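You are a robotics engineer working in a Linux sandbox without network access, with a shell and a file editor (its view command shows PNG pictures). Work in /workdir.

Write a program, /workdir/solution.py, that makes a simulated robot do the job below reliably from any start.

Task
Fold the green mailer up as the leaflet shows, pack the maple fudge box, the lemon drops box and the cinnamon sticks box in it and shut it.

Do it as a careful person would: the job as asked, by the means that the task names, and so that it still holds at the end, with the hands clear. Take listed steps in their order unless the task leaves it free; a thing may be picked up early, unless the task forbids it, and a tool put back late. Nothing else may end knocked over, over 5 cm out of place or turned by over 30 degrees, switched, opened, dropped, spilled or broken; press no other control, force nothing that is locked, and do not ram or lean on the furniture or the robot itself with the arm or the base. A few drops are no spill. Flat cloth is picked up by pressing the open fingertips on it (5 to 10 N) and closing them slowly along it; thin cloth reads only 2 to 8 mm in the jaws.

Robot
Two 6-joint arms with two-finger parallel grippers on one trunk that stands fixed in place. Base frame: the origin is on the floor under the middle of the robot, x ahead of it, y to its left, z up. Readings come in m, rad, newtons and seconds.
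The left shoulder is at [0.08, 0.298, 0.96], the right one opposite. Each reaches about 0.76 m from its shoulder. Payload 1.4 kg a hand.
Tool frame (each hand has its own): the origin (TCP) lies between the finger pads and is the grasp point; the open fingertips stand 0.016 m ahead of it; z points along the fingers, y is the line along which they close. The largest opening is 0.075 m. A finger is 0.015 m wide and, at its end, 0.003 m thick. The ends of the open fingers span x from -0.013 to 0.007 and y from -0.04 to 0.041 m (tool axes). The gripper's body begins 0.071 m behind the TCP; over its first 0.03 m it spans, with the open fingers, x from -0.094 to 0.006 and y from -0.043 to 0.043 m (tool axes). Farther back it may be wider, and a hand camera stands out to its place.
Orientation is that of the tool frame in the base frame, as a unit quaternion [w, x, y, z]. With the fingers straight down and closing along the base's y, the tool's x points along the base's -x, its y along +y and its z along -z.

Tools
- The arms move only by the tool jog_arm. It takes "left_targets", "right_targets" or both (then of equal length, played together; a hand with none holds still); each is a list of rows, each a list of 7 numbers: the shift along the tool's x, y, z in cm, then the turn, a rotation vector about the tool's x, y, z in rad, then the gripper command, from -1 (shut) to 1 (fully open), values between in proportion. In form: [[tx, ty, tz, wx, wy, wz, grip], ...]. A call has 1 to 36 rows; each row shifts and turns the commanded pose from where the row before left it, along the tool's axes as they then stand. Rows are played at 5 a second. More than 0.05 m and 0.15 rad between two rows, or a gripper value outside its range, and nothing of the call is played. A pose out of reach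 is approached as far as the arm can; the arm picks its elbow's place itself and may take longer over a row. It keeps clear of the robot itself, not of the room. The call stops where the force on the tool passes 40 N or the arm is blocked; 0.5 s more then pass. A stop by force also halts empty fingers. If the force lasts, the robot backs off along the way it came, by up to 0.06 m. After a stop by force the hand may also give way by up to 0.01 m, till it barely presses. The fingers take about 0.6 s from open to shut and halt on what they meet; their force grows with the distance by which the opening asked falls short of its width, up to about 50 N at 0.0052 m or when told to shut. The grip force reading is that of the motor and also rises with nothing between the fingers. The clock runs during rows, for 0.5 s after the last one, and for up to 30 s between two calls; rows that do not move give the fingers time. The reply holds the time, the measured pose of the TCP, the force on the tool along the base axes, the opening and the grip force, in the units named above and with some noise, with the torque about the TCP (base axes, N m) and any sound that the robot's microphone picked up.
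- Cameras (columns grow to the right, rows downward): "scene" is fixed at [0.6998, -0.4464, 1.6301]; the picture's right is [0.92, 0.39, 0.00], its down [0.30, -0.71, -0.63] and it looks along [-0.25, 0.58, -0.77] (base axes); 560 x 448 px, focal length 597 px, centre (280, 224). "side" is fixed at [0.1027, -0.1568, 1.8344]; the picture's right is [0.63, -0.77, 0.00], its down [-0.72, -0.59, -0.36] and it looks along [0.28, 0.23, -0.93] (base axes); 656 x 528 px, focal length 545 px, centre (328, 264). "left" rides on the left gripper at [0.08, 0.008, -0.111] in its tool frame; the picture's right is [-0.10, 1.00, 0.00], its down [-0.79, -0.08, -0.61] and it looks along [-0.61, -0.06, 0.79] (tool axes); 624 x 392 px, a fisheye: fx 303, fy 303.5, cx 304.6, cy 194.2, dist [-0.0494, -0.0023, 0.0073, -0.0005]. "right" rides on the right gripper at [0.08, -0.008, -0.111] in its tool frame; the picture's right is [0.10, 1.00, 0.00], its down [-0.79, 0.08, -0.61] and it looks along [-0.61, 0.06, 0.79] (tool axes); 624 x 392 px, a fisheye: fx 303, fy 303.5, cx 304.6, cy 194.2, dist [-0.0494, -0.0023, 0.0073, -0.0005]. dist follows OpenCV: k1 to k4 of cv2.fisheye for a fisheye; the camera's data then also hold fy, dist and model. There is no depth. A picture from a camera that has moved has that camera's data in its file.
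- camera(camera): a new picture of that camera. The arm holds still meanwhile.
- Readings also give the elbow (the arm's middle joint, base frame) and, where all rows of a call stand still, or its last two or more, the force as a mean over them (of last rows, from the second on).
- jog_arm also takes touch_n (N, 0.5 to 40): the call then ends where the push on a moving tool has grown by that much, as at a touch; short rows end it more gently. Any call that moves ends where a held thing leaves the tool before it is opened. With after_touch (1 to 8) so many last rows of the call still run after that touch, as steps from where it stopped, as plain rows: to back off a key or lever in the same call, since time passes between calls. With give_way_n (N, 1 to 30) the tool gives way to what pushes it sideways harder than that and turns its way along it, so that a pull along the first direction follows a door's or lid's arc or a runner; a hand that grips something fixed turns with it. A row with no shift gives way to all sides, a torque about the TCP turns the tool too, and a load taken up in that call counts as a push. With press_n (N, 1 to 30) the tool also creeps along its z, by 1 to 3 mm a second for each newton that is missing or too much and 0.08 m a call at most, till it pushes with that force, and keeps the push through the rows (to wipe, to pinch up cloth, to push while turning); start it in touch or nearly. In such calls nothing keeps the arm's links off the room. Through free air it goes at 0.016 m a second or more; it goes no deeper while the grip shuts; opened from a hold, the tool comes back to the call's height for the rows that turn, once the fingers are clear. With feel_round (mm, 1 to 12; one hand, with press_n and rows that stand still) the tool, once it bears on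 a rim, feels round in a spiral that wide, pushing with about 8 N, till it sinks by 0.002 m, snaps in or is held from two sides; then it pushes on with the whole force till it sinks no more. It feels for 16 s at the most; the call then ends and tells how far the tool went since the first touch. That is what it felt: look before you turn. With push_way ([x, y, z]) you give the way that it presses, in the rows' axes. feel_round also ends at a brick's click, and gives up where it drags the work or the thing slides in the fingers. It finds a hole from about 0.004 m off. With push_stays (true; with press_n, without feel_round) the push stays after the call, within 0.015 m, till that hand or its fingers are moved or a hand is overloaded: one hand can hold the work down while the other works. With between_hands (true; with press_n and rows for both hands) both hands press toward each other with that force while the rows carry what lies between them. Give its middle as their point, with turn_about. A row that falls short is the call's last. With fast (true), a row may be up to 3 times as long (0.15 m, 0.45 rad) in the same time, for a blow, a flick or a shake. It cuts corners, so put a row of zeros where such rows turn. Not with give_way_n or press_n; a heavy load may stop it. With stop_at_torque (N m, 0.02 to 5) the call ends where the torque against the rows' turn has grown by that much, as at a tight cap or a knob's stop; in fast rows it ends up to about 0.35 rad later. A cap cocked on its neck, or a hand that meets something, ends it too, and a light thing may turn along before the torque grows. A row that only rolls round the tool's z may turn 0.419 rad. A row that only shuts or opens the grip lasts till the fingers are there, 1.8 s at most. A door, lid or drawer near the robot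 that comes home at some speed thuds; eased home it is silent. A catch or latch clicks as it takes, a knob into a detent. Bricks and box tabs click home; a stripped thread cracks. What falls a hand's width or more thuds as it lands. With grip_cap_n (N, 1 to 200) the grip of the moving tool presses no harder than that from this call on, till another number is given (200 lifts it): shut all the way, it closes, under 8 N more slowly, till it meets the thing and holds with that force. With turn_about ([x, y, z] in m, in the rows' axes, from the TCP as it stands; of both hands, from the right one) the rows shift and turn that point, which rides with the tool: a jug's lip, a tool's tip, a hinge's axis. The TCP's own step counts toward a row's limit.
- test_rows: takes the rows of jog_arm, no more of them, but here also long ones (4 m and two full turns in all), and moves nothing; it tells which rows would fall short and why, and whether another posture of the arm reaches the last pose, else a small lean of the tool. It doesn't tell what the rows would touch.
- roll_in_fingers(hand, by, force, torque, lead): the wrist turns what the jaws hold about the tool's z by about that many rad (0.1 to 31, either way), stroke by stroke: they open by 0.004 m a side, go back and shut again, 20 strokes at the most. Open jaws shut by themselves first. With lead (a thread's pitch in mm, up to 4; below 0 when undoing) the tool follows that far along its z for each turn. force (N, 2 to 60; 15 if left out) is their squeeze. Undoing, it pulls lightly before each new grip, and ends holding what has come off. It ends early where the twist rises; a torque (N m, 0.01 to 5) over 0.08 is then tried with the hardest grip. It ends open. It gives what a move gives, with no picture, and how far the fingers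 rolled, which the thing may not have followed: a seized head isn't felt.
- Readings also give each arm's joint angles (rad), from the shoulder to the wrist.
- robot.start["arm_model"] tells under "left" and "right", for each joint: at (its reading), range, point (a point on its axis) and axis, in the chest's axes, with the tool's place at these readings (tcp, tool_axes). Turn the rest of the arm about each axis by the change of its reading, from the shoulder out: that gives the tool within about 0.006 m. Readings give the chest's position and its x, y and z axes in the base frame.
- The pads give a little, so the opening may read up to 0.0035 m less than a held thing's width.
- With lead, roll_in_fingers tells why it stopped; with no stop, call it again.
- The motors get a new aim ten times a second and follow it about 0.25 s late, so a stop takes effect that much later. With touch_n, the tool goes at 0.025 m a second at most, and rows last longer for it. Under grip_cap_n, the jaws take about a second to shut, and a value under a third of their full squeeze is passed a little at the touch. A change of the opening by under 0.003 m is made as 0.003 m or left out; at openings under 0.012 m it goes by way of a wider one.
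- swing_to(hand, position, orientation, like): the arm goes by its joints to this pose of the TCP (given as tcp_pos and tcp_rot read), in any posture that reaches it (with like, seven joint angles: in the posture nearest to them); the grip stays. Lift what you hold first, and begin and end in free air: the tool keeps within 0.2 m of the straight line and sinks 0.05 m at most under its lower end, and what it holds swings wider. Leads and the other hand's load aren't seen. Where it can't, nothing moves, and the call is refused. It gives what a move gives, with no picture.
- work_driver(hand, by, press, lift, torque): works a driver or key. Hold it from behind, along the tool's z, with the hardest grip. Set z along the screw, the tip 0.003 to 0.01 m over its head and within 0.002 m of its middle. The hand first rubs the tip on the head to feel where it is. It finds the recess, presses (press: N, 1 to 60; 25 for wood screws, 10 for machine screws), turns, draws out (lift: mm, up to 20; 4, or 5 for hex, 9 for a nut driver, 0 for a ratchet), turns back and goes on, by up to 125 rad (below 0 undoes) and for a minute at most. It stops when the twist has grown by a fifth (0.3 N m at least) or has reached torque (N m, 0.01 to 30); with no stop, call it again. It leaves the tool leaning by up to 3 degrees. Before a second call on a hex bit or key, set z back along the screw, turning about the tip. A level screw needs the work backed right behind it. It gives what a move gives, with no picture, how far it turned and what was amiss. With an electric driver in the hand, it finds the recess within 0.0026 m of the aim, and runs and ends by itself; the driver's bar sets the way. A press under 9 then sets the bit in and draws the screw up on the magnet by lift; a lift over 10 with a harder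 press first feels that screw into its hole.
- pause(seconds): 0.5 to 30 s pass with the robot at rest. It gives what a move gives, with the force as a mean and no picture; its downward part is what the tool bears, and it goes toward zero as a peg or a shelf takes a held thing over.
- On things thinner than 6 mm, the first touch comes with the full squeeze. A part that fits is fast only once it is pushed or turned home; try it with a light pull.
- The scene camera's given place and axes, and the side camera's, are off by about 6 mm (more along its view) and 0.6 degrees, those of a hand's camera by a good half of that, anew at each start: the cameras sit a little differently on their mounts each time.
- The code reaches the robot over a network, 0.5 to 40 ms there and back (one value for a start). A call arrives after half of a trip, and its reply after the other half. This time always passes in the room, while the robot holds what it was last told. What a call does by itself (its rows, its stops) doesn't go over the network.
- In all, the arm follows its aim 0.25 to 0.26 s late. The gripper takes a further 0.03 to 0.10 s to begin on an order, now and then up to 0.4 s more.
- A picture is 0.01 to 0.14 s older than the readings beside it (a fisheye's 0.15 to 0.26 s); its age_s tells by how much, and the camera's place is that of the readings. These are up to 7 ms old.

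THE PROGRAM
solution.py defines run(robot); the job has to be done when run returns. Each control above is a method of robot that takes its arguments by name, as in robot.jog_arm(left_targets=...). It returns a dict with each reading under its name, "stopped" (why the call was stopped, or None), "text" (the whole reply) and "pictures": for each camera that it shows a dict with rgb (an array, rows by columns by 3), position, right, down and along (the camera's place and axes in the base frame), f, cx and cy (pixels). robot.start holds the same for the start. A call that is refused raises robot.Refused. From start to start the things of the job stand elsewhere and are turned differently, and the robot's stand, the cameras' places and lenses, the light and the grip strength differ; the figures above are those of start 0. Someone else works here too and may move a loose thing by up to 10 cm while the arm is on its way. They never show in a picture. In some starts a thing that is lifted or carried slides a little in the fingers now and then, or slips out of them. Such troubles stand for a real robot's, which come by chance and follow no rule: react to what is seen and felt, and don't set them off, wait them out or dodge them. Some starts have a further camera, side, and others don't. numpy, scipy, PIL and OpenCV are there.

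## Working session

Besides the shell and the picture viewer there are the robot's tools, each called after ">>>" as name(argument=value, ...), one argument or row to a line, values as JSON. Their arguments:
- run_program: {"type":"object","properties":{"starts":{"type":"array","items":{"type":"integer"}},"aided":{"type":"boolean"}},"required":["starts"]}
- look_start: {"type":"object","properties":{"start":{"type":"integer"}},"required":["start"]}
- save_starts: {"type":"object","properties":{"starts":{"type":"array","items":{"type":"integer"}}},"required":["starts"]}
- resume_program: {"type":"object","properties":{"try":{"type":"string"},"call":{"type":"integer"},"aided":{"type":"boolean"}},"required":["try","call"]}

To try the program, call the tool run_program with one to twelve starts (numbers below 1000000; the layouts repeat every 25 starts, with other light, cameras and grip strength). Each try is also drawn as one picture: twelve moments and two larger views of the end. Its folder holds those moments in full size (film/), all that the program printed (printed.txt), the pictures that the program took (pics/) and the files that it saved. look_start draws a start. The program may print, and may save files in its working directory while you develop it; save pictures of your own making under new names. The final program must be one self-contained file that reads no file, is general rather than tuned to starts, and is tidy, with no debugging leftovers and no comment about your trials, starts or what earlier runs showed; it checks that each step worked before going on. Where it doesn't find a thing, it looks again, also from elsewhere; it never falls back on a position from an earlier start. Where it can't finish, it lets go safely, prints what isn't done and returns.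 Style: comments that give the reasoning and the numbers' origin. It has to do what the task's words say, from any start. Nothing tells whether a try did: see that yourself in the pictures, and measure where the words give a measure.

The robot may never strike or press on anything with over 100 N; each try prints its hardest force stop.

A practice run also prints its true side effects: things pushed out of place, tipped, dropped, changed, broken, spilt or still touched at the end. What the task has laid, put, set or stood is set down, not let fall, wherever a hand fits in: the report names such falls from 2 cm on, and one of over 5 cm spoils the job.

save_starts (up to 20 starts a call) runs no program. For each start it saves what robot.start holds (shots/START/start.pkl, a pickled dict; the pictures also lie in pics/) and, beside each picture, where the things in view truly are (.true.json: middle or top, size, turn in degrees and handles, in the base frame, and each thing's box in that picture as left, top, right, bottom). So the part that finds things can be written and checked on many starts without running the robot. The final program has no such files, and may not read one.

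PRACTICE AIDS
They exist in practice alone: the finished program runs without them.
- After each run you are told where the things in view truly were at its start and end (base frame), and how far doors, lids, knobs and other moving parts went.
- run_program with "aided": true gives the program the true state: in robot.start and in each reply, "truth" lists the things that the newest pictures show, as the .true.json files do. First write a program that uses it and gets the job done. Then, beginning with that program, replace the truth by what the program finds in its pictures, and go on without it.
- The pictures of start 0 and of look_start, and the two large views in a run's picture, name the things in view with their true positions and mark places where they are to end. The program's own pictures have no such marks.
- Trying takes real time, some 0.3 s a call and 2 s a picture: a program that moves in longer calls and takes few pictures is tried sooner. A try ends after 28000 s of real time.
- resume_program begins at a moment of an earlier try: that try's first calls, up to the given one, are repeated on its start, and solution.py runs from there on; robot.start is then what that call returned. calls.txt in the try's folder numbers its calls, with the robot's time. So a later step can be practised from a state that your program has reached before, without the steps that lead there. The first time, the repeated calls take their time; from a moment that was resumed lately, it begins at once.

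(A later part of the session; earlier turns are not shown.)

```bash
cd /workdir; cat src/c_shape.py src/d_mailer.py src/e_plan.py
```

```text
# ------------------------------------------------------- the robot's shape
# Measured on pictures that one hand took of the other (mm, tool axes). A finger is a
# fin: at each depth behind its tip it has a thickness and reaches that far to -x.
TIP = 0.016
FIN = np.array([[0, 2.5, -5], [5, 4, -9], [10, 5, -13], [20, 8, -23], [30, 11, -33], [40, 14, -43],
                [50, 17.5, -54], [60, 21, -70], [70, 25, -94], [85, 25, -94]])
FINGER = np.array([[x, y, 16 - depth] for depth, thick, back in FIN
                   for x in np.linspace(6, back, 2 + int(depth // 18)) for y in (0, thick)]) / 1000
FINGER_EDGES = np.array([[x, y, 16 - depth] for depth in np.arange(0, 70, 2.5)
                         for x in (6, np.interp(depth, FIN[:, 0], FIN[:, 2]))
                         for y in (0, np.interp(depth, FIN[:, 0], FIN[:, 1]))]) / 1000
RAIL = np.array([[-96, -58, -71], [9, 58, -55]]) / 1000    # the plate and racks that the fingers run on
RAIL_POINTS = np.array([[x, y, z] for x in np.linspace(*RAIL[:, 0], 4) for y in np.linspace(*RAIL[:, 1], 5) for z in RAIL[:, 2]])
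HAND_BALLS = np.array([[x, y, -84, 16] for x in (-8, -44, -80) for y in (-30, 0, 30)]
                      + [[-44, 0, z, 32] for z in (-115, -145, -175, -200)] + [[-78, 0, -118, 22]]
                      + [[15, 0, -100, 9], [35, 0, -103, 9], [55, 0, -105, 9], [84, 0, -114, 21]]) / 1000


def finger_points(p, R, opening):
    both = np.vstack([(FINGER + opening / 2 * Y) * [1, side, 1] for side in (1, -1)])
    return p[..., None, :] + both @ np.swapaxes(R, -1, -2)


def hand_points(p, R, opening):
    return np.concatenate([finger_points(p, R, opening), p[..., None, :] + RAIL_POINTS @ np.swapaxes(R, -1, -2)], -2)


def arm_balls(hand, q):
    """Balls that cover the hand's body, the wrist motors and the two long links."""
    p, R, at, axes = forward(hand, q)
    shoulder, elbow, wrist, roll = (at[..., i, :] for i in range(1, 5))
    across, hinge = axes[..., 3, :], axes[..., 4, :]
    balls = [(roll + 0.045 * hinge, 0.034), (roll + 0.072 * hinge, 0.036), (wrist + 0.05 * hinge, 0.036),
             (wrist + 0.012 * across, 0.038), (wrist - 0.012 * across, 0.038)]
    balls += [(elbow + k * (wrist - elbow), r) for k, r in ((0, 0.05), (0.2, 0.055), (0.4, 0.045), (0.6, 0.04), (0.8, 0.038))]
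    balls += [(shoulder + k * (elbow - shoulder), 0.042) for k in (0.4, 0.7)]
    centres = np.concatenate([p[..., None, :] + HAND_BALLS[:, :3] @ np.swapaxes(R, -1, -2),
                              np.stack([c for c, _ in balls], -2)], -2)
    return centres, np.r_[HAND_BALLS[:, 3], [r for _, r in balls]]


def box_gap(points, low, high):
    """Signed distance from points to a box along the axes."""
    d = np.maximum(low - points, points - high)
    return np.linalg.norm(np.maximum(d, 0), axis=-1) + np.minimum(d.max(-1), 0)


# -------------------------------------------------------------- the mailer
# The blank's cut, measured on hand-camera pictures (mm; x to its right, y to its lid).
# Each panel: its parent, a point of its crease, the way it points, and its outline.
TABLE, CARD, WALL = 0.75, 0.003, 0.0097
SIDES = {'L': -1, 'R': 1}


def cut_blank():
    def both(half):
        return half + [(-x, y) for x, y in half[::-1]]
    ear = [(90, 59), (140, 59), (143, 62), (143, 109.5), (118, 123.7), (90, 125)]
    wing = [(82, 128.5), (99.3, 134.1), (113.5, 142.8), (129.3, 157.7), (144.4, 177), (144.4, 209.6), (82, 231.8)]
    cut = {'floor': (None, (0, 0), (0, 1), both([(93.3, -56.6), (93.3, 56.6)])),
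           'front': ('floor', (0, -56.6), (0, -1), both([(90, -127.5), (90, -56.6)])),
           'back': ('floor', (0, 56.6), (0, 1), both([(90, 56.6), (90, 127.4)])),
           'lid': ('back', (0, 127.4), (0, 1), both([(82, 127.4), (82, 237)])),
           'tuck': ('lid', (0, 237), (0, 1), both([(77.7, 237), (77.7, 279), (74.5, 291), (65.7, 299.9), (53.7, 303.1)]))}
    for side, s in SIDES.items():
        for name, parent, at, outline in (
                ('front ear', 'front', 90, [(x, -y) for x, y in ear]), ('back ear', 'back', 90, ear),
                ('wing', 'lid', 82, wing),
                ('outer', 'floor', 93.3, [(93.3, -58.2), (164.3, -58.2), (164.3, 58.2), (93.3, 58.2)]),
                ('top', 'outer ' + side, 164.3, [(164.3, -54), (171, -54), (171, 54), (164.3, 54)]),
                ('inner', 'top ' + side, 171, [(171, -54), (240.7, -51), (240.7, 51), (171, 54)])):
            cut[f'{name} {side}'] = (parent, (s * at, 0), (s, 0), [(s * x, y) for x, y in outline])
    return cut


class Panel:
    def __init__(self, parent, crease, way, outline):
        self.parent, self.crease, self.way = parent, np.r_[crease, 0] / 1000, np.r_[way, 0.0]
        self.axis = np.cross(self.way, Z)
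        self.corners = np.c_[outline, np.zeros(len(outline))] / 1000
        self.edges = np.roll(self.corners, -1, 0) - self.corners
        self.middle = self.corners.mean(0)
        normals = unit(np.cross(self.edges, Z))
        self.normals = normals * np.sign(dot(normals, self.corners - self.middle))[:, None]
        self.limits = dot(self.normals, self.corners)
        self.rim = np.vstack([a + e * np.arange(0, 1, 1 / np.ceil(np.linalg.norm(e) / 0.008))[:, None]
                              for a, e in zip(self.corners, self.edges)])

    def outside(self, flat):
        return (flat @ self.normals.T - self.limits).max(-1)


PANELS = {name: Panel(*v) for name, v in cut_blank().items()}
CREASES = list(PANELS)[1:]
INDEX = {name: 6 + k for k, name in enumerate(CREASES)}
SUBTREE = {name: [name] for name in PANELS}    # each panel with all that hangs on it
for _name in CREASES[::-1]:
    SUBTREE[PANELS[_name].parent] += SUBTREE[_name]
TRAY = np.array([0.096, 0.06, 0.075])    # half length, half width and height with the walls up


class Mailer:
    """Its state: the floor's shift and turn (x, y, z, tilt, tilt, yaw) and each crease's angle."""

    def __init__(self, state):
        self.state = np.array(state, float)
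        self.yaw, self.place = self.state[5], self.state[[0, 1, 5]]
        self.axes = turn(self.yaw * Z)
        self.origin = np.r_[self.state[:2], TABLE]
        self.frames = {'floor': (turn([*self.state[3:5], 0]) @ self.axes, self.origin + (self.state[2] + CARD / 2) * Z)}
        for name in CREASES:
            panel = PANELS[name]
            R, t = self.frames[panel.parent]
            folded = R @ turn(panel.axis * self.state[INDEX[name]])
            self.frames[name] = folded, t + (R - folded) @ panel.crease

    def angle(self, name):
        return self.state[INDEX[name]] / DEG

    def bent(self, angles):
        state = self.state.copy()
        for name, angle in angles.items():
            state[INDEX[name]] = angle * DEG
        return Mailer(state)

    def placed(self, place=(0, 0, 0)):
        """The same shape, level on the table at another x, y and yaw; at zero, in its own frame."""
        return Mailer([*place[:2], 0, 0, 0, place[2], *self.state[6:]])

    def at(self, x, y, z):
        """A point given in mm from the floor's middle, z from the table."""
        return self.origin + self.axes @ [x, y, z] / 1000

    def on(self, name, x, y, z=0):
        """A point of a panel, given in mm as on the flat blank, z from the card's middle."""
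        R, t = self.frames[name]
        return t + R @ [x, y, z] / 1000

    def way(self, name):
        return self.frames[name][0] @ PANELS[name].way

    def face(self, name):
        """The normal of the panel's inner face, which is up on the flat blank."""
        return self.frames[name][0][:, 2]

    def hinge(self, name):
        return self.frames[name][0] @ PANELS[name].axis

    def gap(self, points, names):
        gap = np.full(points.shape[:-1], 1.0)
        for name in names:
            R, t = self.frames[name]
            flat = (points - t) @ R
            a, b = PANELS[name].outside(flat), np.abs(flat[..., 2]) - CARD / 2
            gap = np.minimum(gap, np.hypot(np.maximum(a, 0), np.maximum(b, 0)) + np.minimum(np.maximum(a, b), 0))
        return gap

    def rims(self, names=PANELS):
        return np.vstack([PANELS[name].rim @ self.frames[name][0].T + self.frames[name][1] for name in names])


# ---------------------------------------------------------------- planning
# The trunk's plate, the two arm mounts and the mast; test_rows refuses poses within
# about 0.02 m of them.
TRUNK = [((-0.1, -0.42, 0.81), (0.148, 0.42, 0.85)), ((0.01, 0.255, 0.85), (0.105, 0.345, 1.0)),
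         ((0.01, -0.345, 0.85), (0.105, -0.255, 1.0)), ((-0.1, -0.05, 0.85), (0.04, 0.05, 1.8))]
ROOMY = 0.012    # more spare room than this is no better


def finger_gap(local, opening):
    """Distance from points in tool axes to the nearer finger, below zero inside it."""
    depth = TIP - local[..., 2]
    out = np.abs(local[..., 1]) - opening / 2
    thick, back = (np.interp(depth, FIN[:, 0] / 1000, FIN[:, k] / 1000) for k in (1, 2))
    return np.max([-depth, depth - 0.085, local[..., 0] - 0.006, 0.72 * (back - local[..., 0]), -out, 0.95 * (out - thick)], 0)


def hand_room(p, R, opening, mailer, touch=()):
    """Spare room (m) between tool poses and the mailer or the table; what is meant to be touched counts as roomy."""
    centres, tips = p[:, None] + HAND_BALLS[:, :3] @ np.swapaxes(R, -1, -2), finger_points(p, R, opening)
    spare = [(centres[..., 2] - HAND_BALLS[:, 3]).min(-1) - TABLE - 0.004,
             tips[..., 2].min(-1) - TABLE + 0.014 * ('table' in touch)]
    rail = p[:, None] + RAIL_POINTS @ np.swapaxes(R, -1, -2)
    spare.append(rail[..., 2].min(-1) - TABLE - 0.002)
    if mailer is not None:
        spare += [(mailer.gap(centres, PANELS) - HAND_BALLS[:, 3]).min(-1) - 0.002, mailer.gap(rail, PANELS).min(-1)]
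        rims = mailer.rims()
        rims = rims[np.all((rims > rail.min((0, 1)) - 0.02) & (rims < rail.max((0, 1)) + 0.02), 1)]
        spare.append(box_gap((rims - p[:, None]) @ R, *RAIL).min(-1, initial=1))
        for names, grace in (([n for n in PANELS if n not in touch], 0), ([n for n in PANELS if n in touch], 0.014)):
            if names:
                rims = mailer.rims(names)
                rims = rims[np.all((rims > tips.min((0, 1)) - 0.02) & (rims < tips.max((0, 1)) + 0.02), 1)]
                spare.append(mailer.gap(tips, names).min(-1) + grace)
                spare.append(finger_gap((rims - p[:, None]) @ R, opening).min(-1, initial=1) + grace)
    return np.min(spare, 0)


class Room:
    """Everything but the mailer that an arm has to keep clear of."""

    def __init__(self):
        self.blocks = {}    # things on the table: origin, axes, low corner, high corner
        self.edge = None    # a point on the table's front edge, and the way onto the table
        self.cleared = None    # where the flat blank lay at first: nothing else stands there

    def with_mailer(self, mailer):
        """The room with the folded-up tray and each panel of its lid as further blocks."""
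        room = copy.copy(self)
        room.blocks = {**self.blocks, 'tray': (mailer.origin, mailer.axes, -TRAY * [1, 1, 0], TRAY)}
        for name in SUBTREE['lid']:
            (R, t), corners = mailer.frames[name], PANELS[name].corners
            room.blocks[name] = t, R, corners.min(0) - 0.004, corners.max(0) + 0.004
        return room

    def free_spots(self, box):
        """Places on the table where a box can be put aside, the nearest to it first."""
        grid = np.array(list(itertools.product(np.arange(-0.21, 0.22, 0.03), np.arange(-0.12, 0.28, 0.03), [0])))
        spots = np.array([[x, y, yaw * DEG] for x, y, _ in to_room(self.cleared, grid) for yaw in range(-90, 90, 30)])
        points = to_room(spots[:, None], box.points + TABLE * Z)
        spots = spots[(self.gap(points).min(1) > 0.03) & (self.inland(points).min(1) > 0.02)]
        return spots[np.argsort(np.linalg.norm(spots[:, :2] - box.place[:2], axis=1), kind='stable')]

    def gap(self, points, guard=0.0):
        gaps = [box_gap(points, np.array(low), np.array(high)) - guard for low, high in TRUNK]
        gaps += [box_gap((points - origin) @ axes, low, high) for origin, axes, low, high in self.blocks.values()]
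        return np.min(gaps, 0)

    def inland(self, points):
        """How far points lie from the table's front edge."""
        return (points - self.edge[0]) @ self.edge[1]

    def fits(self, mailer, places):
        """Spare room (m) of the mailer at each place: off everything else, its floor on the table."""
        own = mailer.placed()
        rims, floor = (to_room(places[:, None], own.rims(names)[::3]) for names in (PANELS, ['floor']))
        return np.minimum(self.gap(rims).min(-1) - 0.008, self.inland(floor).min(-1))

    def clearance(self, hand, q, opening, rest=None, mailer=None, place=np.zeros(3), guard=0.018):
        """Spare room (m) of each joint vector. The mailer counts for the links only: hand_room has the hand."""
        p, R, _, _ = forward(hand, q)
        centres, radii = arm_balls(hand, q)
        tips = hand_points(p, R, opening)
        points, size = np.concatenate([centres, tips], -2), np.r_[radii + 0.004, np.zeros(tips.shape[-2])]
        gap = self.gap(points, guard) - size
        gap[..., len(radii) - 2:len(radii)] = 1    # the upper arm stands on its mount
        spare = [0.12 * (joint_room(q) - 0.03), (centres[..., 2] - radii).min(-1) - TABLE - 0.004, gap.min(-1)]
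        if rest is not None:
            apart = cdist(points.reshape(-1, 3), rest[0]) - rest[1]
            spare.append((apart.min(-1).reshape(gap.shape) - size).min(-1) - 0.018)
        if mailer is not None:
            links = slice(len(HAND_BALLS), None)
            local = (centres[:, links] - (place * [1, 1, 0])[..., None, :]) @ axes_of(place)
            spare.append((mailer.gap(local, PANELS) - radii[links]).min(-1) - 0.006)
        return np.min(spare, 0)


def arm_bulk(hand, q, opening):
    """An arm as an obstacle for the other one."""
    centres, radii = arm_balls(hand, q)
    p, R, _, _ = forward(hand, q)
    fins = np.array([[x, s * (opening * 500 + y), z] for s in (1, -1)
                     for x, y, z in ((-2, 2, 8), (-6, 4, -10), (-8, 6, -30), (-30, 6, -30), (-8, 10, -55), (-45, 10, -55), (-80, 10, -60))])
    return np.vstack([centres, p + fins @ R.T / 1000]), np.r_[radii, [0.008, 0.012, 0.015, 0.015, 0.018, 0.018, 0.018] * 2]


def spread(along, most, rolls=24, step=10):
    """Tool orientations whose fingers point within so many degrees of a direction."""
    first = tool_axes(along, np.cross(along, [0.6, 0.48, 0.64]))
    out = []
    for lean in np.arange(0, most + 1, step) * DEG:
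        for way in np.linspace(0, 2 * np.pi, max(1, round(2 * np.pi * np.sin(lean) / (step * DEG))), endpoint=False):
            out.append(first @ turn(lean * np.array([np.cos(way), np.sin(way), 0])))
    spins = np.array([turn(2 * np.pi * k / rolls * Z) for k in range(rolls)])
    return (np.array(out)[:, None] @ spins).reshape(-1, 3, 3)


def family(close, leans, tilts, along=-Z):
    """Orientations that close along a direction, either way round: leant about it, then tilted toward it."""
    side = unit(np.cross(close, along))
    return np.array([turn(side * tilt * DEG) @ turn(close * lean * DEG) @ tool_axes(along, way * close)
                     for way in (1, -1) for lean in leans for tilt in tilts])


def axes_of(place):
    c, s = np.cos(place[..., 2, None]), np.sin(place[..., 2, None])
    return np.stack([c * X + s * Y, c * Y - s * X, Z + 0 * c], -1)


def to_room(place, p, R=None):
    """From the frame of something that stands at x, y and yaw to the base frame."""
    place = np.asarray(place, float)
    axes = axes_of(place)
    p = (axes @ p[..., None])[..., 0] + place * [1, 1, 0]
    return p if R is None else (p, axes @ R)


class Step:
    """One waypoint of a stroke: where a point of the tool is to be, for an orientation yet to be chosen.

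    A tool point's y counts in half openings, so that it rides on a finger. With against, the
    fingers stand back from the point as far as their shape needs to just touch that panel.
    """

    def __init__(self, point, opening, mailer, touch=(), against=None, swing=np.eye(3),
                 force=0 * Z, torque=0 * Z, shut=False, back=0.0, aside=0 * Z):
        self.point, self.opening, self.mailer, self.touch, self.against = point, opening, mailer, touch, against
        self.swing, self.force, self.torque, self.shut, self.back, self.aside = swing, force, torque, shut, back, aside

    def but(self, **changes):
        return Step(**{**vars(self), **changes})

    def pose(self, R, tip):
        R = self.swing @ R
        p = self.point - (R @ (tip * [1, self.opening / 2, 1])[..., None])[..., 0]
        if self.against is None:
            return p - self.back * R[..., 2] + self.aside, R
        panel, axes, origin = self.against
        away = unit(np.maximum(-axes[:, 2], [-1, -1, 0]) + 1e-6 * axes @ panel.way)
        walls, limits = np.vstack([panel.normals, -Z]), np.r_[panel.limits, CARD / 2]
        rate, shift = walls @ (away @ axes) + 1e-9, 0
        for side in (1, -1) if self.opening < 0.005 else (tip[..., 1, None, None],):
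            points = p[..., None, :] + (FINGER_EDGES + self.opening / 2 * Y) * (X + side * Y + Z) @ np.swapaxes(R, -1, -2)
            ends = (limits - (points - origin) @ axes @ walls.T) / rate
            leave, enter = ends[..., rate > 0].min(-1), ends[..., rate < 0].max(-1, initial=-1)
            shift = np.maximum(shift, np.where(enter < leave, leave, 0).max(-1))
        return p + shift[..., None] * away - self.back * R[..., 2] + self.aside, R


class Job:
    """A stroke in the mailer's own frame, with those hand orientations that fit the mailer's shape."""

    def __init__(self, steps, options, tips, cost=0, tip_first=()):
        tips, cost = np.broadcast_to(tips, (len(options), 3)), cost + np.zeros(len(options))
        for step in tip_first:    # here the fingertip itself should push, not the finger's side
            p, R = step.pose(options, tips)
            cost = cost + 0.5 * np.linalg.norm(p + (R @ (tips * [1, step.opening / 2, 1])[..., None])[..., 0] - step.point, axis=1)
        alive, spare = np.flatnonzero(cost < 0.012), np.full(len(options), ROOMY)
        for step in steps[::-1]:
            if len(alive):
                spare[alive] = np.minimum(spare[alive], hand_room(*step.pose(options[alive], tips[alive]), step.opening, step.mailer, step.touch))
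                alive = alive[spare[alive] > 0]
        self.kept, self.offered = alive, len(options)
        self.steps, self.options, self.tips, self.cost, self.spare = steps, options[alive], tips[alive], cost[alive], spare[alive]
        self.poses = [step.pose(self.options, self.tips) for step in steps]

    def swept(self):
        """Points 0.02 m apart on the way of the card's moving edges."""
        rims = np.array([step.mailer.rims() for step in self.steps])
        rims = rims[:, np.linalg.norm(rims - rims[0], axis=2).max(0) > 0.01]
        points = np.linspace(rims[:-1], rims[1:], 4).reshape(-1, 3)
        return points[np.unique(np.round(points / 0.02), axis=0, return_index=True)[1]]

    def rank(self, room, hand, places, rest=None):
        """For each place of the mailer and each orientation: the spare room less the cost, or -1 where it does not fit."""
        shape = places.shape[:-1] + self.spare.shape
        at, k = (index.ravel() for index in np.indices((places.size // 3, len(self.spare))))
        places, spare, score = places.reshape(-1, 3)[at], self.spare[k], np.full(len(k), -1.0)
        alive = np.arange(len(k))
        for thorough, (step, (p, R)) in itertools.product((False, True), list(zip(self.steps, self.poses))):
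            if len(alive):
                q = inverse(hand, *to_room(places[alive], p[k[alive]], R[k[alive]]))
                left = 0.12 * (joint_room(q) - 0.03)
                if thorough:    # a push is asked for as a pose beyond the true one, and the trunk's guard goes by that
                    left = room.clearance(hand, q, step.opening, rest, step.mailer, places[alive], 0.033 if step.force.any() else 0.02)
                if step.force.any():    # fingers press only where the table is
                    for side in (-0.5, 0.5):
                        tip = step.point + side * step.opening * R[k[alive], :, 1] * (self.tips[k[alive], 1:2] == 0)
                        left = np.minimum(left, room.inland(to_room(places[alive], tip)) - 0.008)
                spare[alive] = np.minimum(spare[alive], left)
                alive = alive[spare[alive] > 0]
        score[alive] = spare[alive] - self.cost[k[alive]]
        return score.reshape(shape)


def offered_ranks(job, room, hand, places):
    """A job's ranks in the order of the orientations that it was offered."""
    score = np.full(places.shape[:-1] + (job.offered,), -1.0)
    score[..., job.kept] = job.rank(room, hand, places)
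    return score


class Stroke:
    """A job, with the hand and the orientation chosen for it."""

    def __init__(self, job, hand, k, score, place):
        self.job, self.hand, self.score, self.place = job, hand, score, place
        self.steps, self.R, self.tip = job.steps, job.options[k], job.tips[k]
        self.shift = np.zeros(3)    # corrects for where the arm was found to be

    def pose(self, step):
        return to_room(self.place, *step.pose(self.R, self.tip))

    def joints(self, step):
        return inverse(self.hand, *self.pose(step))

    def bulk(self):
        """What the other arm has to keep clear of meanwhile."""
        card = to_room(self.place, self.job.swept())
        parts = [arm_bulk(self.hand, self.joints(step), step.opening) for step in self.steps] + [(card, np.full(len(card), -0.012))]
        return np.vstack([centres for centres, _ in parts]), np.concatenate([radii for _, radii in parts])


def best_strokes(room, jobs, hand, place, rest=None, count=1):
    found = []
    for job in jobs:
        score = job.rank(room, hand, place, rest)
        found += [Stroke(job, hand, k, score[k], place) for k in np.argsort(-score)[:count] if score[k] > -1]
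    return sorted(found, key=lambda stroke: -stroke.score)[:count]


def best_pair(room, jobs, holds, place, hands=HANDS, tries=4):
    """The best stroke for a working hand and, if holds are given, for the hand that holds the mailer meanwhile."""
    best = (-1, None, None)
    for hand in hands:
        for work in best_strokes(room, jobs, hand, place, None, tries if holds else 1):
            if work.score <= best[0]:
                break
            for hold in best_strokes(room, holds, other(hand), place, work.bulk()) if holds else [None]:
                score = min(work.score, hold.score if hold else 1)
                if score > best[0]:
                    best = score, work, hold
    return best


PARK = {'left': np.array([0.9, -0.25, 1.65, 1.3, 0, 0]), 'right': np.array([-0.9, -0.25, 1.65, 1.3, 0, 0])}


def route(room, hand, start, goal, opening, mailer, rest, load=None):
    """A way between two postures through free air, as joint vectors; by other postures where the straight one is blocked."""
    def leg(a, b, step=0.05):
        n = max(1, int(np.ceil(np.abs((b - a) * [1.2, 1.2, 1, 0.8, 0.8, 0.6]).max() / step)))
        return a + (b - a) * np.arange(1, n + 1)[:, None] / n

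    def spare(q):
        p, R, _, _ = forward(hand, q)
        gaps = [room.clearance(hand, q, opening, rest, mailer), hand_room(p, R, opening, mailer)]
        if load is not None:
            points = p[:, None] + load @ np.swapaxes(R, -1, -2)
            gaps += [gap.min(-1) - 0.005 for gap in (room.gap(points), mailer.gap(points, PANELS), points[..., 2] - TABLE)]
        return np.min(gaps, 0)
    ends = spare(np.array([start, goal]))

    def clear(a, b):
        q = leg(a, b, 0.03)
        # near its two ends a way may be as tight as they are
        need = np.minimum(0.018, np.min([e - 0.003 + 0.04 * np.abs(q - x).max(1) for e, x in zip(ends, (start, goal))], 0))
        return np.all(spare(q[::5]) > need[::5]) and np.all(spare(q) > need)
    if clear(start, goal):
        return leg(start, goal, 0.075)
    rng = np.random.default_rng(0)
    trees = [{(): start}, {(): goal}]
    for k in range(1500):
        grow, meet = trees[k % 2], trees[1 - k % 2]
        base = start + (goal - start) * rng.uniform(-0.1, 1.1)
        lift = np.array([0, -1, -0.1, 0.5, 0, 0]) * rng.uniform(0, 0.9)
        q = np.clip(base + lift + rng.normal(0, min(0.5, 0.12 + k / 500), 6), Q_LOW + 0.2, Q_HIGH - 0.2)
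        key = min(grow, key=lambda n: np.abs(grow[n] - q).sum())
        q = grow[key] + (q - grow[key]) * min(1, rng.uniform(0.3, 1.5) / np.abs(q - grow[key]).max())
        if not clear(grow[key], q):
            continue
        key += (k,)
        grow[key] = q
        near = min(meet, key=lambda n: np.abs(meet[n] - q).sum())
        if clear(q, meet[near]):
            way = [grow[key[:i]] for i in range(len(key) + 1)] + [meet[near[:i]] for i in range(len(near), -1, -1)]
            way, short = way[::-1] if k % 2 else way, [start]
            while len(way) > 1:
                way = way[next(i for i in range(len(way) - 1, 0, -1) if i == 1 or clear(way[0], way[i])):]
                short.append(way[0])
            return np.vstack([leg(a, b, 0.075) for a, b in zip(short, short[1:])])
    raise Failed(f'no free way for the {hand} arm')
```

```bash
cd /workdir; cat src/g_act.py
```

```text
# ------------------------------------------------------------------ acting
WALL_PRESS = 15


class Worker(Body):
    def __init__(self, robot):
        super().__init__(robot)
        self.room, self.eyes = Room(), Tracker(self.arms)
        self.cameras = list(robot.start['pictures'])

    @property
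    def mailer(self):
        return self.eyes.mailer

    def bulk(self, hand):
        return arm_bulk(hand, self.arms[hand].joints(), self.arms[hand].width)

    def travel(self, hand, q, opening=None):
        arm = self.arms[hand]
        opening = arm.opening if opening is None else opening
        if arm.lost:
            self.recover(hand)
        way = route(self.room, hand, inverse(hand, *arm.wanted), q, max(opening, arm.width), self.mailer, self.bulk(other(hand)), arm.carried)
        arm.trim = np.zeros(6)
        if not self.play({hand: [(*forward(hand, x)[:2], opening, NO_FORCE) for x in way]}):
            raise Failed(f'the {hand} arm was stopped on its way')

    def park(self, hand):
        if np.abs(self.arms[hand].q_read - PARK[hand]).max() > 0.2:
            self.travel(hand, PARK[hand])

    def begin(self, stroke):
        """Brings the hand to the first step of a stroke; the other arm makes way if it has to."""
        hand, first = stroke.hand, stroke.steps[0]
        rest = self.bulk(other(hand))
        if not self.arms[other(hand)].force.any() and min(
                self.room.clearance(hand, stroke.joints(step), step.opening, rest) for step in stroke.steps) < min(stroke.score, 0.01):
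            self.park(other(hand))
        self.travel(hand, stroke.joints(first), 0.0 if first.shut else first.opening)

    def path(self, stroke, steps, pace, least=1, evenly=False):
        arm, path, axes = self.arms[stroke.hand], [], turn(stroke.place[2] * Z)
        for step in steps:
            p, R = stroke.pose(step)
            force = axes @ step.force
            wrench = np.r_[force, np.cross(to_room(stroke.place, step.point) - p, force) + axes @ step.torque]
            path += arm.line(p + stroke.shift, R, 0.0 if step.shut else step.opening, wrench, pace, least, path[-1] if path else None, evenly)
        return path

    def follow(self, stroke, steps, pace=0.008, least=1, **options):
        return self.play({stroke.hand: self.path(stroke, steps, pace, least)}, **options)

    def miss(self, stroke, step):
        """How far the stroke's tool point is from where a step has it, in the base frame."""
        tip = stroke.tip * [1, step.opening / 2, 1]
        (p0, R0), (p1, R1) = self.arms[stroke.hand].pose(), stroke.pose(step)
        return p1 + R1 @ tip - p0 - R0 @ tip

    def settle(self, stroke, step, within=0.002, **options):
        """Brings the tool point home in free air, against the joints' friction."""
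        for k in range(5):
            self.follow(stroke, [step, step], **options)    # the wrist takes a moment longer to come to rest
            if np.linalg.norm(self.miss(stroke, step) + stroke.shift) < within:
                break
            self.arms[stroke.hand].correct(0.6)

    def track(self, stroke, steps, pace=0.006, rows=2, most=1.0, **options):
        """Follows steps in short calls, making up after each for what the load held the arm back."""
        path = self.path(stroke, steps, pace, 1, True)
        for k in range(0, len(path), rows):
            # card that gives way between the jaws counts as a lost load, which is no reason to give up
            if not self.play({stroke.hand: path[k:k + rows]}, **options) and 'held thing' not in str(self.reply['stopped']):
                return False
            self.arms[stroke.hand].correct(0.6, most)
        return True

    def views(self, cameras):
        if set(cameras) & set(HANDS):
            self.wait(0.5)    # a hand camera's picture is up to 0.26 s old
        self.eyes.follow_arms()
        return [View(name, self.picture(name), self.arms) for name in cameras if name in self.cameras]

    def look(self, *cameras):
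        self.seen = self.views(cameras)
        state, spread, expected, found = self.eyes.fit(self.seen)
        self.eyes.accept(state, spread)
        return expected, found

    def view_from(self, hand, target, distances, cost=None, opening=FULL_OPEN, aim=0.3):
        """Brings a hand's camera to look at a point, so many rad beyond its own fingertips."""
        options = spread(-Z, 50, 12, 12)
        options = np.tile(options, (len(distances), 1, 1))
        sight = turn([0, aim, 0]) @ unit(-LENS * [1, 0, 1])
        tips = LENS * [1, 0, 1] + np.repeat(distances, len(options) // len(distances))[:, None] * sight
        step = Step(target, opening, self.mailer)
        effort = 0.001 * np.abs(inverse(hand, *step.pose(options, tips)) - self.arms[hand].q_read).sum(1)
        job = Job([step], options, tips, effort + (cost(options @ sight) if cost else 0))
        strokes = best_strokes(self.room, [job], hand, np.zeros(3), self.bulk(other(hand)))
        if not strokes:
            raise Failed(f'the {hand} hand has no room to look')
        self.begin(strokes[0])

    def hold(self, stroke):
        """Presses the blank on the table, as hard as the wrist may without counting as blocked."""
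        above, down = stroke.steps
        self.begin(stroke)
        force = min(24, 2.6 / wrist_lever(stroke.hand, stroke.joints(down)))
        print('hold force', force)
        self.settle(stroke, down.but(force=0 * Z, point=down.point + 0.012 * Z), 0.003)
        for share in (1, 0.7):
            self.follow(stroke, [down.but(force=0 * Z, point=down.point - 0.002 * Z)])
            stroke.shift = -self.miss(stroke, down)
            if self.follow(stroke, [down.but(force=-share * force * Z)], least=4):
                return
        raise Failed('the mailer cannot be held down')

    def let_go(self, stroke):
        above, down = stroke.steps
        self.follow(stroke, [down.but(force=0 * Z), above], least=2)

    def pinch_edge(self, stroke, press=18):
        """Sets one fingertip on the crease and shuts the other on the panel's edge."""
        flat = stroke.steps[1]
        wide, hinge = flat.but(opening=FULL_OPEN, force=0 * Z), unit(turn_of(stroke.steps[2].swing))
        hover = wide.but(point=flat.point + 0.008 * Z)
        self.take(stroke)
        self.settle(stroke, hover)
        self.look(stroke.hand)
        stroke.place = self.mailer.place
        self.settle(stroke, hover)
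        self.follow(stroke, [wide.but(point=flat.point - 0.003 * Z)], 0.003)
        self.note('touch', stroke, wide)
        stroke.shift = -self.miss(stroke, wide)
        # the outer tip has to stay on the table while the jaws shut, hence the torque
        pressed = wide.but(force=-press * Z, torque=-0.35 * hinge)
        self.follow(stroke, [pressed], least=4)
        self.follow(stroke, [pressed.but(shut=True)], least=7, grip_cap_n=9)

    def rolled(self, stroke, angle, opening, force, torque=0.0, shut=False):
        """The pinch step with the hand rolled about the crease."""
        hinge = unit(turn_of(stroke.steps[2].swing))
        return stroke.steps[1].but(opening=opening, swing=turn(angle * DEG * hinge), force=-force * Z, torque=torque * hinge, shut=shut)

    def roll(self, stroke, press=18):
        """Rolls the pinched panel up, slowly at first, and holds it there while its crease sets."""
        width = self.arms[stroke.hand].width
        self.note('shut', stroke, self.rolled(stroke, 0, width, 0))
        stroke.shift = -self.miss(stroke, self.rolled(stroke, 0, width, 0))
        arc = [self.rolled(stroke, a, width, np.interp(a, [8, 28], [press, 10]), 0.1, True)
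               for a in np.r_[np.arange(2, 16, 2), np.linspace(16, PINCH_ROLL, 10)]]
        self.follow(stroke, arc)
        self.wait(4)
        self.note('rolled', stroke, arc[-1])

    def pinch(self, stroke):
        self.pinch_edge(stroke)
        self.roll(stroke)
        self.follow(stroke, [self.rolled(stroke, PINCH_ROLL, FULL_OPEN, 0)], least=3, grip_cap_n=200)
        self.follow(stroke, stroke.steps[-1:])
        self.note('away', stroke, stroke.steps[-1])

    def ratchet(self, stroke):
        """Pinches and rolls until the panel stands so steep that the shutting jaws slide it up and take it by its faces."""
        arm = self.arms[stroke.hand]
        self.pinch_edge(stroke)
        for k in range(5):
            self.roll(stroke, 12 if k else 18)
            width = arm.width
            slope = np.arccos(min(1, width / 0.069)) / DEG    # of the panel in the jaws
            back, wide = kept(slope + PINCH_ROLL) - slope, min(FULL_OPEN, width + 0.008)
            self.follow(stroke, [self.rolled(stroke, a, width, 10, shut=True) for a in np.linspace(PINCH_ROLL, back, 6)])
            self.follow(stroke, [self.rolled(stroke, back, wide, 10), self.rolled(stroke, 0, wide, 10, 0.1)], least=3)
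            goal = arm.width
            while 0 < goal and arm.width < goal + 0.004:
                goal = max(0.0, arm.width - 0.012)
                self.follow(stroke, [self.rolled(stroke, 0, o, 12, 0.1) for o in (arm.width / 2 + goal / 2, goal, goal)])
            if arm.width < 0.008:
                return
        raise Failed('the front wall does not come up')

    def carry(self, stroke, places):
        """With the front wall in the jaws: folds it over as far as the hand can, then slides the blank by it."""
        def at(angle, force=8):
            step = self.rolled(stroke, angle, CARD, force, shut=True)
            return step.but(point=step.point + 0.002 * Y)
        stroke.shift = -self.miss(stroke, at(0))
        self.follow(stroke, [at(a) for a in (15, 30, 42, 52)], least=2)
        self.wait(4)
        self.note('over', stroke, at(52))
        self.follow(stroke, [at(a) for a in (40, 25, 12, 2)])
        self.follow(stroke, [at(2, 0)], least=5, grip_cap_n=30)
        stroke.shift, path = 0.002 * Z - self.miss(stroke, at(2)), []
        for stroke.place in places:
            path += self.path(stroke, [at(2, 0)], 1)[-1:]
        self.play({stroke.hand: path + path[-1:]})
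        self.note('carried', stroke, at(2))
        free = at(2, 0).but(opening=0.03, shut=False, point=at(2).point + 0.004 * Y)
        stroke.shift = -self.miss(stroke, at(2))
        self.follow(stroke, [free], least=3, grip_cap_n=200)
        self.follow(stroke, [free.but(back=0.085)], 0.02)

    def take(self, stroke):
        """Goes to a stroke's start, has a last look from there and aims anew."""
        self.begin(stroke)
        before = self.arms[stroke.hand].pose()[0]
        self.look(stroke.hand)
        print('look moved hand by', ((self.arms[stroke.hand].pose()[0] - before) * 1000).round(1))
        stroke.place = self.mailer.place

    def bear(self, stroke, arc, most):
        """Follows an arc under load and holds its end for as long as a crease takes to set."""
        for i, step in enumerate(arc):
            if not self.track(stroke, [step], 0.008, most=most):
                raise Failed('the hand was stopped')
            if VERBOSE: self.note(f'arc{i}', stroke, step)
        for k in range(8):
            self.track(stroke, [step], most=most)
            self.wait(0.5)
            if k >= 3 and np.linalg.norm(self.miss(stroke, step)) < 0.004:
                break
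        self.note(f'peak{k}', stroke, step)
        self.wait(2)

    def push(self, stroke, most=1.5):
        _, start, *arc, ease, rest, end, away = stroke.steps
        arm = self.arms[stroke.hand]
        self.take(stroke)
        self.settle(stroke, start, 0.003)
        free = arm.trim
        self.bear(stroke, arc, most)
        arm.trim = free
        self.follow(stroke, [ease, rest, end])
        self.follow(stroke, [away], 0.02)
        self.note('away', stroke, away)

    def nudge(self, stroke):
        _, start, *arc, end, away = stroke.steps
        self.begin(stroke)
        self.settle(stroke, start, 0.003)
        self.track(stroke, arc, 0.008, 3)
        self.note('nudged', stroke, arc[-1])
        self.follow(stroke, [end, away], 0.012)
        self.note('away', stroke, away)

    def feel_table(self, stroke, step):
        """Touches the table under a step, and corrects the stroke's height by what was felt."""
        arm = self.arms[stroke.hand]
        low = step.but(point=step.point + (TABLE - 0.002 - step.point[2]) * Z, force=-3 * Z)
        self.follow(stroke, [low], least=4)
        stroke.shift = (finger_points(*arm.pose(), arm.width)[:, 2].min() - TABLE) * Z
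        print('table', stroke.shift[2].round(4))

    def roll_strip(self, stroke):
        """Gives whether the tabs have clicked."""
        _, start, *arc, away = stroke.steps
        self.take(stroke)
        self.follow(stroke, [start])
        if self.room.inland(to_room(stroke.place, start.point)) > 0.02:
            self.feel_table(stroke, start)
        self.settle(stroke, start)
        self.note('start', stroke, start)
        for i, step in enumerate(arc):
            self.track(stroke, [step], 0.008, grip_cap_n=40)
            if i in (0, 1, 4, 10, 13): self.note(f's{i}', stroke, step)
        shut, clicks, arm = arc[-1].but(shut=True), self.clicks, self.arms[stroke.hand]
        for attempt in range(3):
            self.follow(stroke, [shut], least=6, grip_cap_n=40)
            self.note('shut', stroke, shut)
            if arm.width < WALL - 0.004:
                raise Failed('the side wall is not in the jaws')
            if arm.width < WALL + 0.002:
                self.follow(stroke, [shut], least=2, grip_cap_n=14)
                # sliding down in a light grip, the inner finger drags the tabs into their slots
                for depth in np.arange(0.006, 0.03, 0.003):
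                    if not self.track(stroke, [shut.but(point=shut.point - depth * Z)], most=2) or self.clicks >= clicks + 2:
                        break
                self.note(f'down{depth*1000:.0f}', stroke, shut)
                if self.clicks >= clicks + 2:
                    break
            arm.trim = np.zeros(6)
            self.follow(stroke, [arc[-3].but(point=arc[-3].point - 0.008 * Z)], least=5)
            self.track(stroke, arc[-2:], 0.008, grip_cap_n=40)
        self.leave_wall(stroke, shut)
        return self.clicks >= clicks + 2

    def leave_wall(self, stroke, at):
        self.arms[stroke.hand].trim = np.zeros(6)
        stroke.shift = -self.miss(stroke, at)
        free = at.but(opening=at.opening, shut=False, force=0 * Z, against=None)
        self.follow(stroke, [free.but(shut=True)], least=2)
        p, R = self.arms[stroke.hand].wanted
        self.move(stroke.hand, p, R, 0.032, least=4)
        self.move(stroke.hand, p + (TABLE + 0.125 - p[2]) * Z, step=0.02)

    def take_wall(self, stroke):
        _, around, down = stroke.steps
        self.take(stroke)
        self.settle(stroke, stroke.steps[0].but(point=down.point + 0.045 * Z), 0.003)
        self.follow(stroke, [around], 0.015)
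        self.settle(stroke, around)
        self.follow(stroke, [down.but(force=0 * Z)], least=6, grip_cap_n=30)
        stroke.shift = -self.miss(stroke, down)
        self.note('wall', stroke, down)

    def bear_down(self, stroke, force, height=0.0):
        down = stroke.steps[-1]
        force = min(force, most_press(stroke.hand, stroke.joints(down)))
        self.follow(stroke, [down.but(force=-force * Z, point=down.point + height * Z)], least=3)

    def slide(self, stroke, places):
        """Moves the mailer by its wall."""
        down, path = stroke.steps[-1], []
        for stroke.place in places:
            path += self.path(stroke, [down.but(force=0 * Z, point=down.point + 0.002 * Z)], 1)[-1:]
        self.play({stroke.hand: path + path[-1:]})
        self.bear_down(stroke, 0)

    def move_mailer(self, place):
        m = self.mailer
        places = np.linspace(m.place, place, 2 + int(max(np.linalg.norm((place - m.place)[:2]) / 0.015, abs(place[2] - m.yaw) / 0.06)))
        score, hand, job, k = max(((ranks.max(), hand, job, ranks.argmax()) for job in handle_jobs(m.placed()) if len(job.kept) for hand in HANDS
                                   for ranks in [job.rank(self.room, hand, places).min(0)]), key=lambda found: found[0])
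        if score == -1:
            raise Failed('no grip to move the mailer by')
        stroke = Stroke(job, hand, k, score, m.place)
        self.park(other(hand))
        self.take_wall(stroke)
        self.slide(stroke, places[1:])
        self.leave_wall(stroke, stroke.steps[-1])

    def swing(self, stroke, most=1.0):
        _, start, grip, *arc, ease, rest, opened, away = stroke.steps
        arm = self.arms[stroke.hand]
        self.take(stroke)
        self.settle(stroke, start, 0.003)
        free = arm.trim
        self.follow(stroke, [grip], least=5)
        self.note('grip', stroke, grip)
        self.bear(stroke, arc, most)
        arm.trim = free
        self.follow(stroke, [ease, rest])
        self.follow(stroke, [opened, away], least=4)
        self.note('away', stroke, away)

    def lift_box(self, stroke, box):
        """Gives whether the box is in the jaws."""
        above, low = stroke.steps
        arm = self.arms[stroke.hand]
        self.begin(stroke)
        self.settle(stroke, low.but(point=low.point + 0.02 * Z))
        self.note('hover', stroke, low)
        self.follow(stroke, [low.but(point=low.point - (GRIP_HEIGHT + 0.003) * Z, force=-2 * Z)], 0.004)
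        self.note('touch', stroke, low)
        stroke.shift = (finger_points(*arm.pose(), arm.width)[:, 2].min() - box.bottom) * Z
        self.settle(stroke, low)
        self.note('low', stroke, low)
        self.follow(stroke, [low.but(shut=True)], least=6, grip_cap_n=20)
        self.note('shut', stroke, low)
        self.follow(stroke, [above.but(shut=True)], 0.012)
        self.note('up', stroke, above)
        arm.carried = (box.points @ stroke.R + stroke.tip)
        return abs(arm.width - box.width) < 0.006

    def set_box(self, stroke, box):
        *above, low = (step.but(shut=True) for step in stroke.steps)
        arm, free = self.arms[stroke.hand], stroke.steps
        stroke.steps = [*above, low]
        self.begin(stroke)
        self.settle(stroke, above[0])
        self.note('over', stroke, above[0])
        self.track(stroke, [*above[1:], low.but(point=low.point + 0.006 * Z)], 0.01, 3)
        self.note('near', stroke, low)
        self.follow(stroke, [low.but(point=low.point - 0.004 * Z, force=-2 * Z)], 0.004, 3)
        self.note('down', stroke, low)
        stroke.shift, arm.trim, arm.carried = -self.miss(stroke, low), np.zeros(6), None
        self.follow(stroke, [low], least=2)
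        self.follow(stroke, [free[-1]], least=4)
        self.note('open', stroke, low)
        self.follow(stroke, free[-2::-1], 0.012)
        self.note('up', stroke, free[0])

    def note(self, *a):
        pass
```

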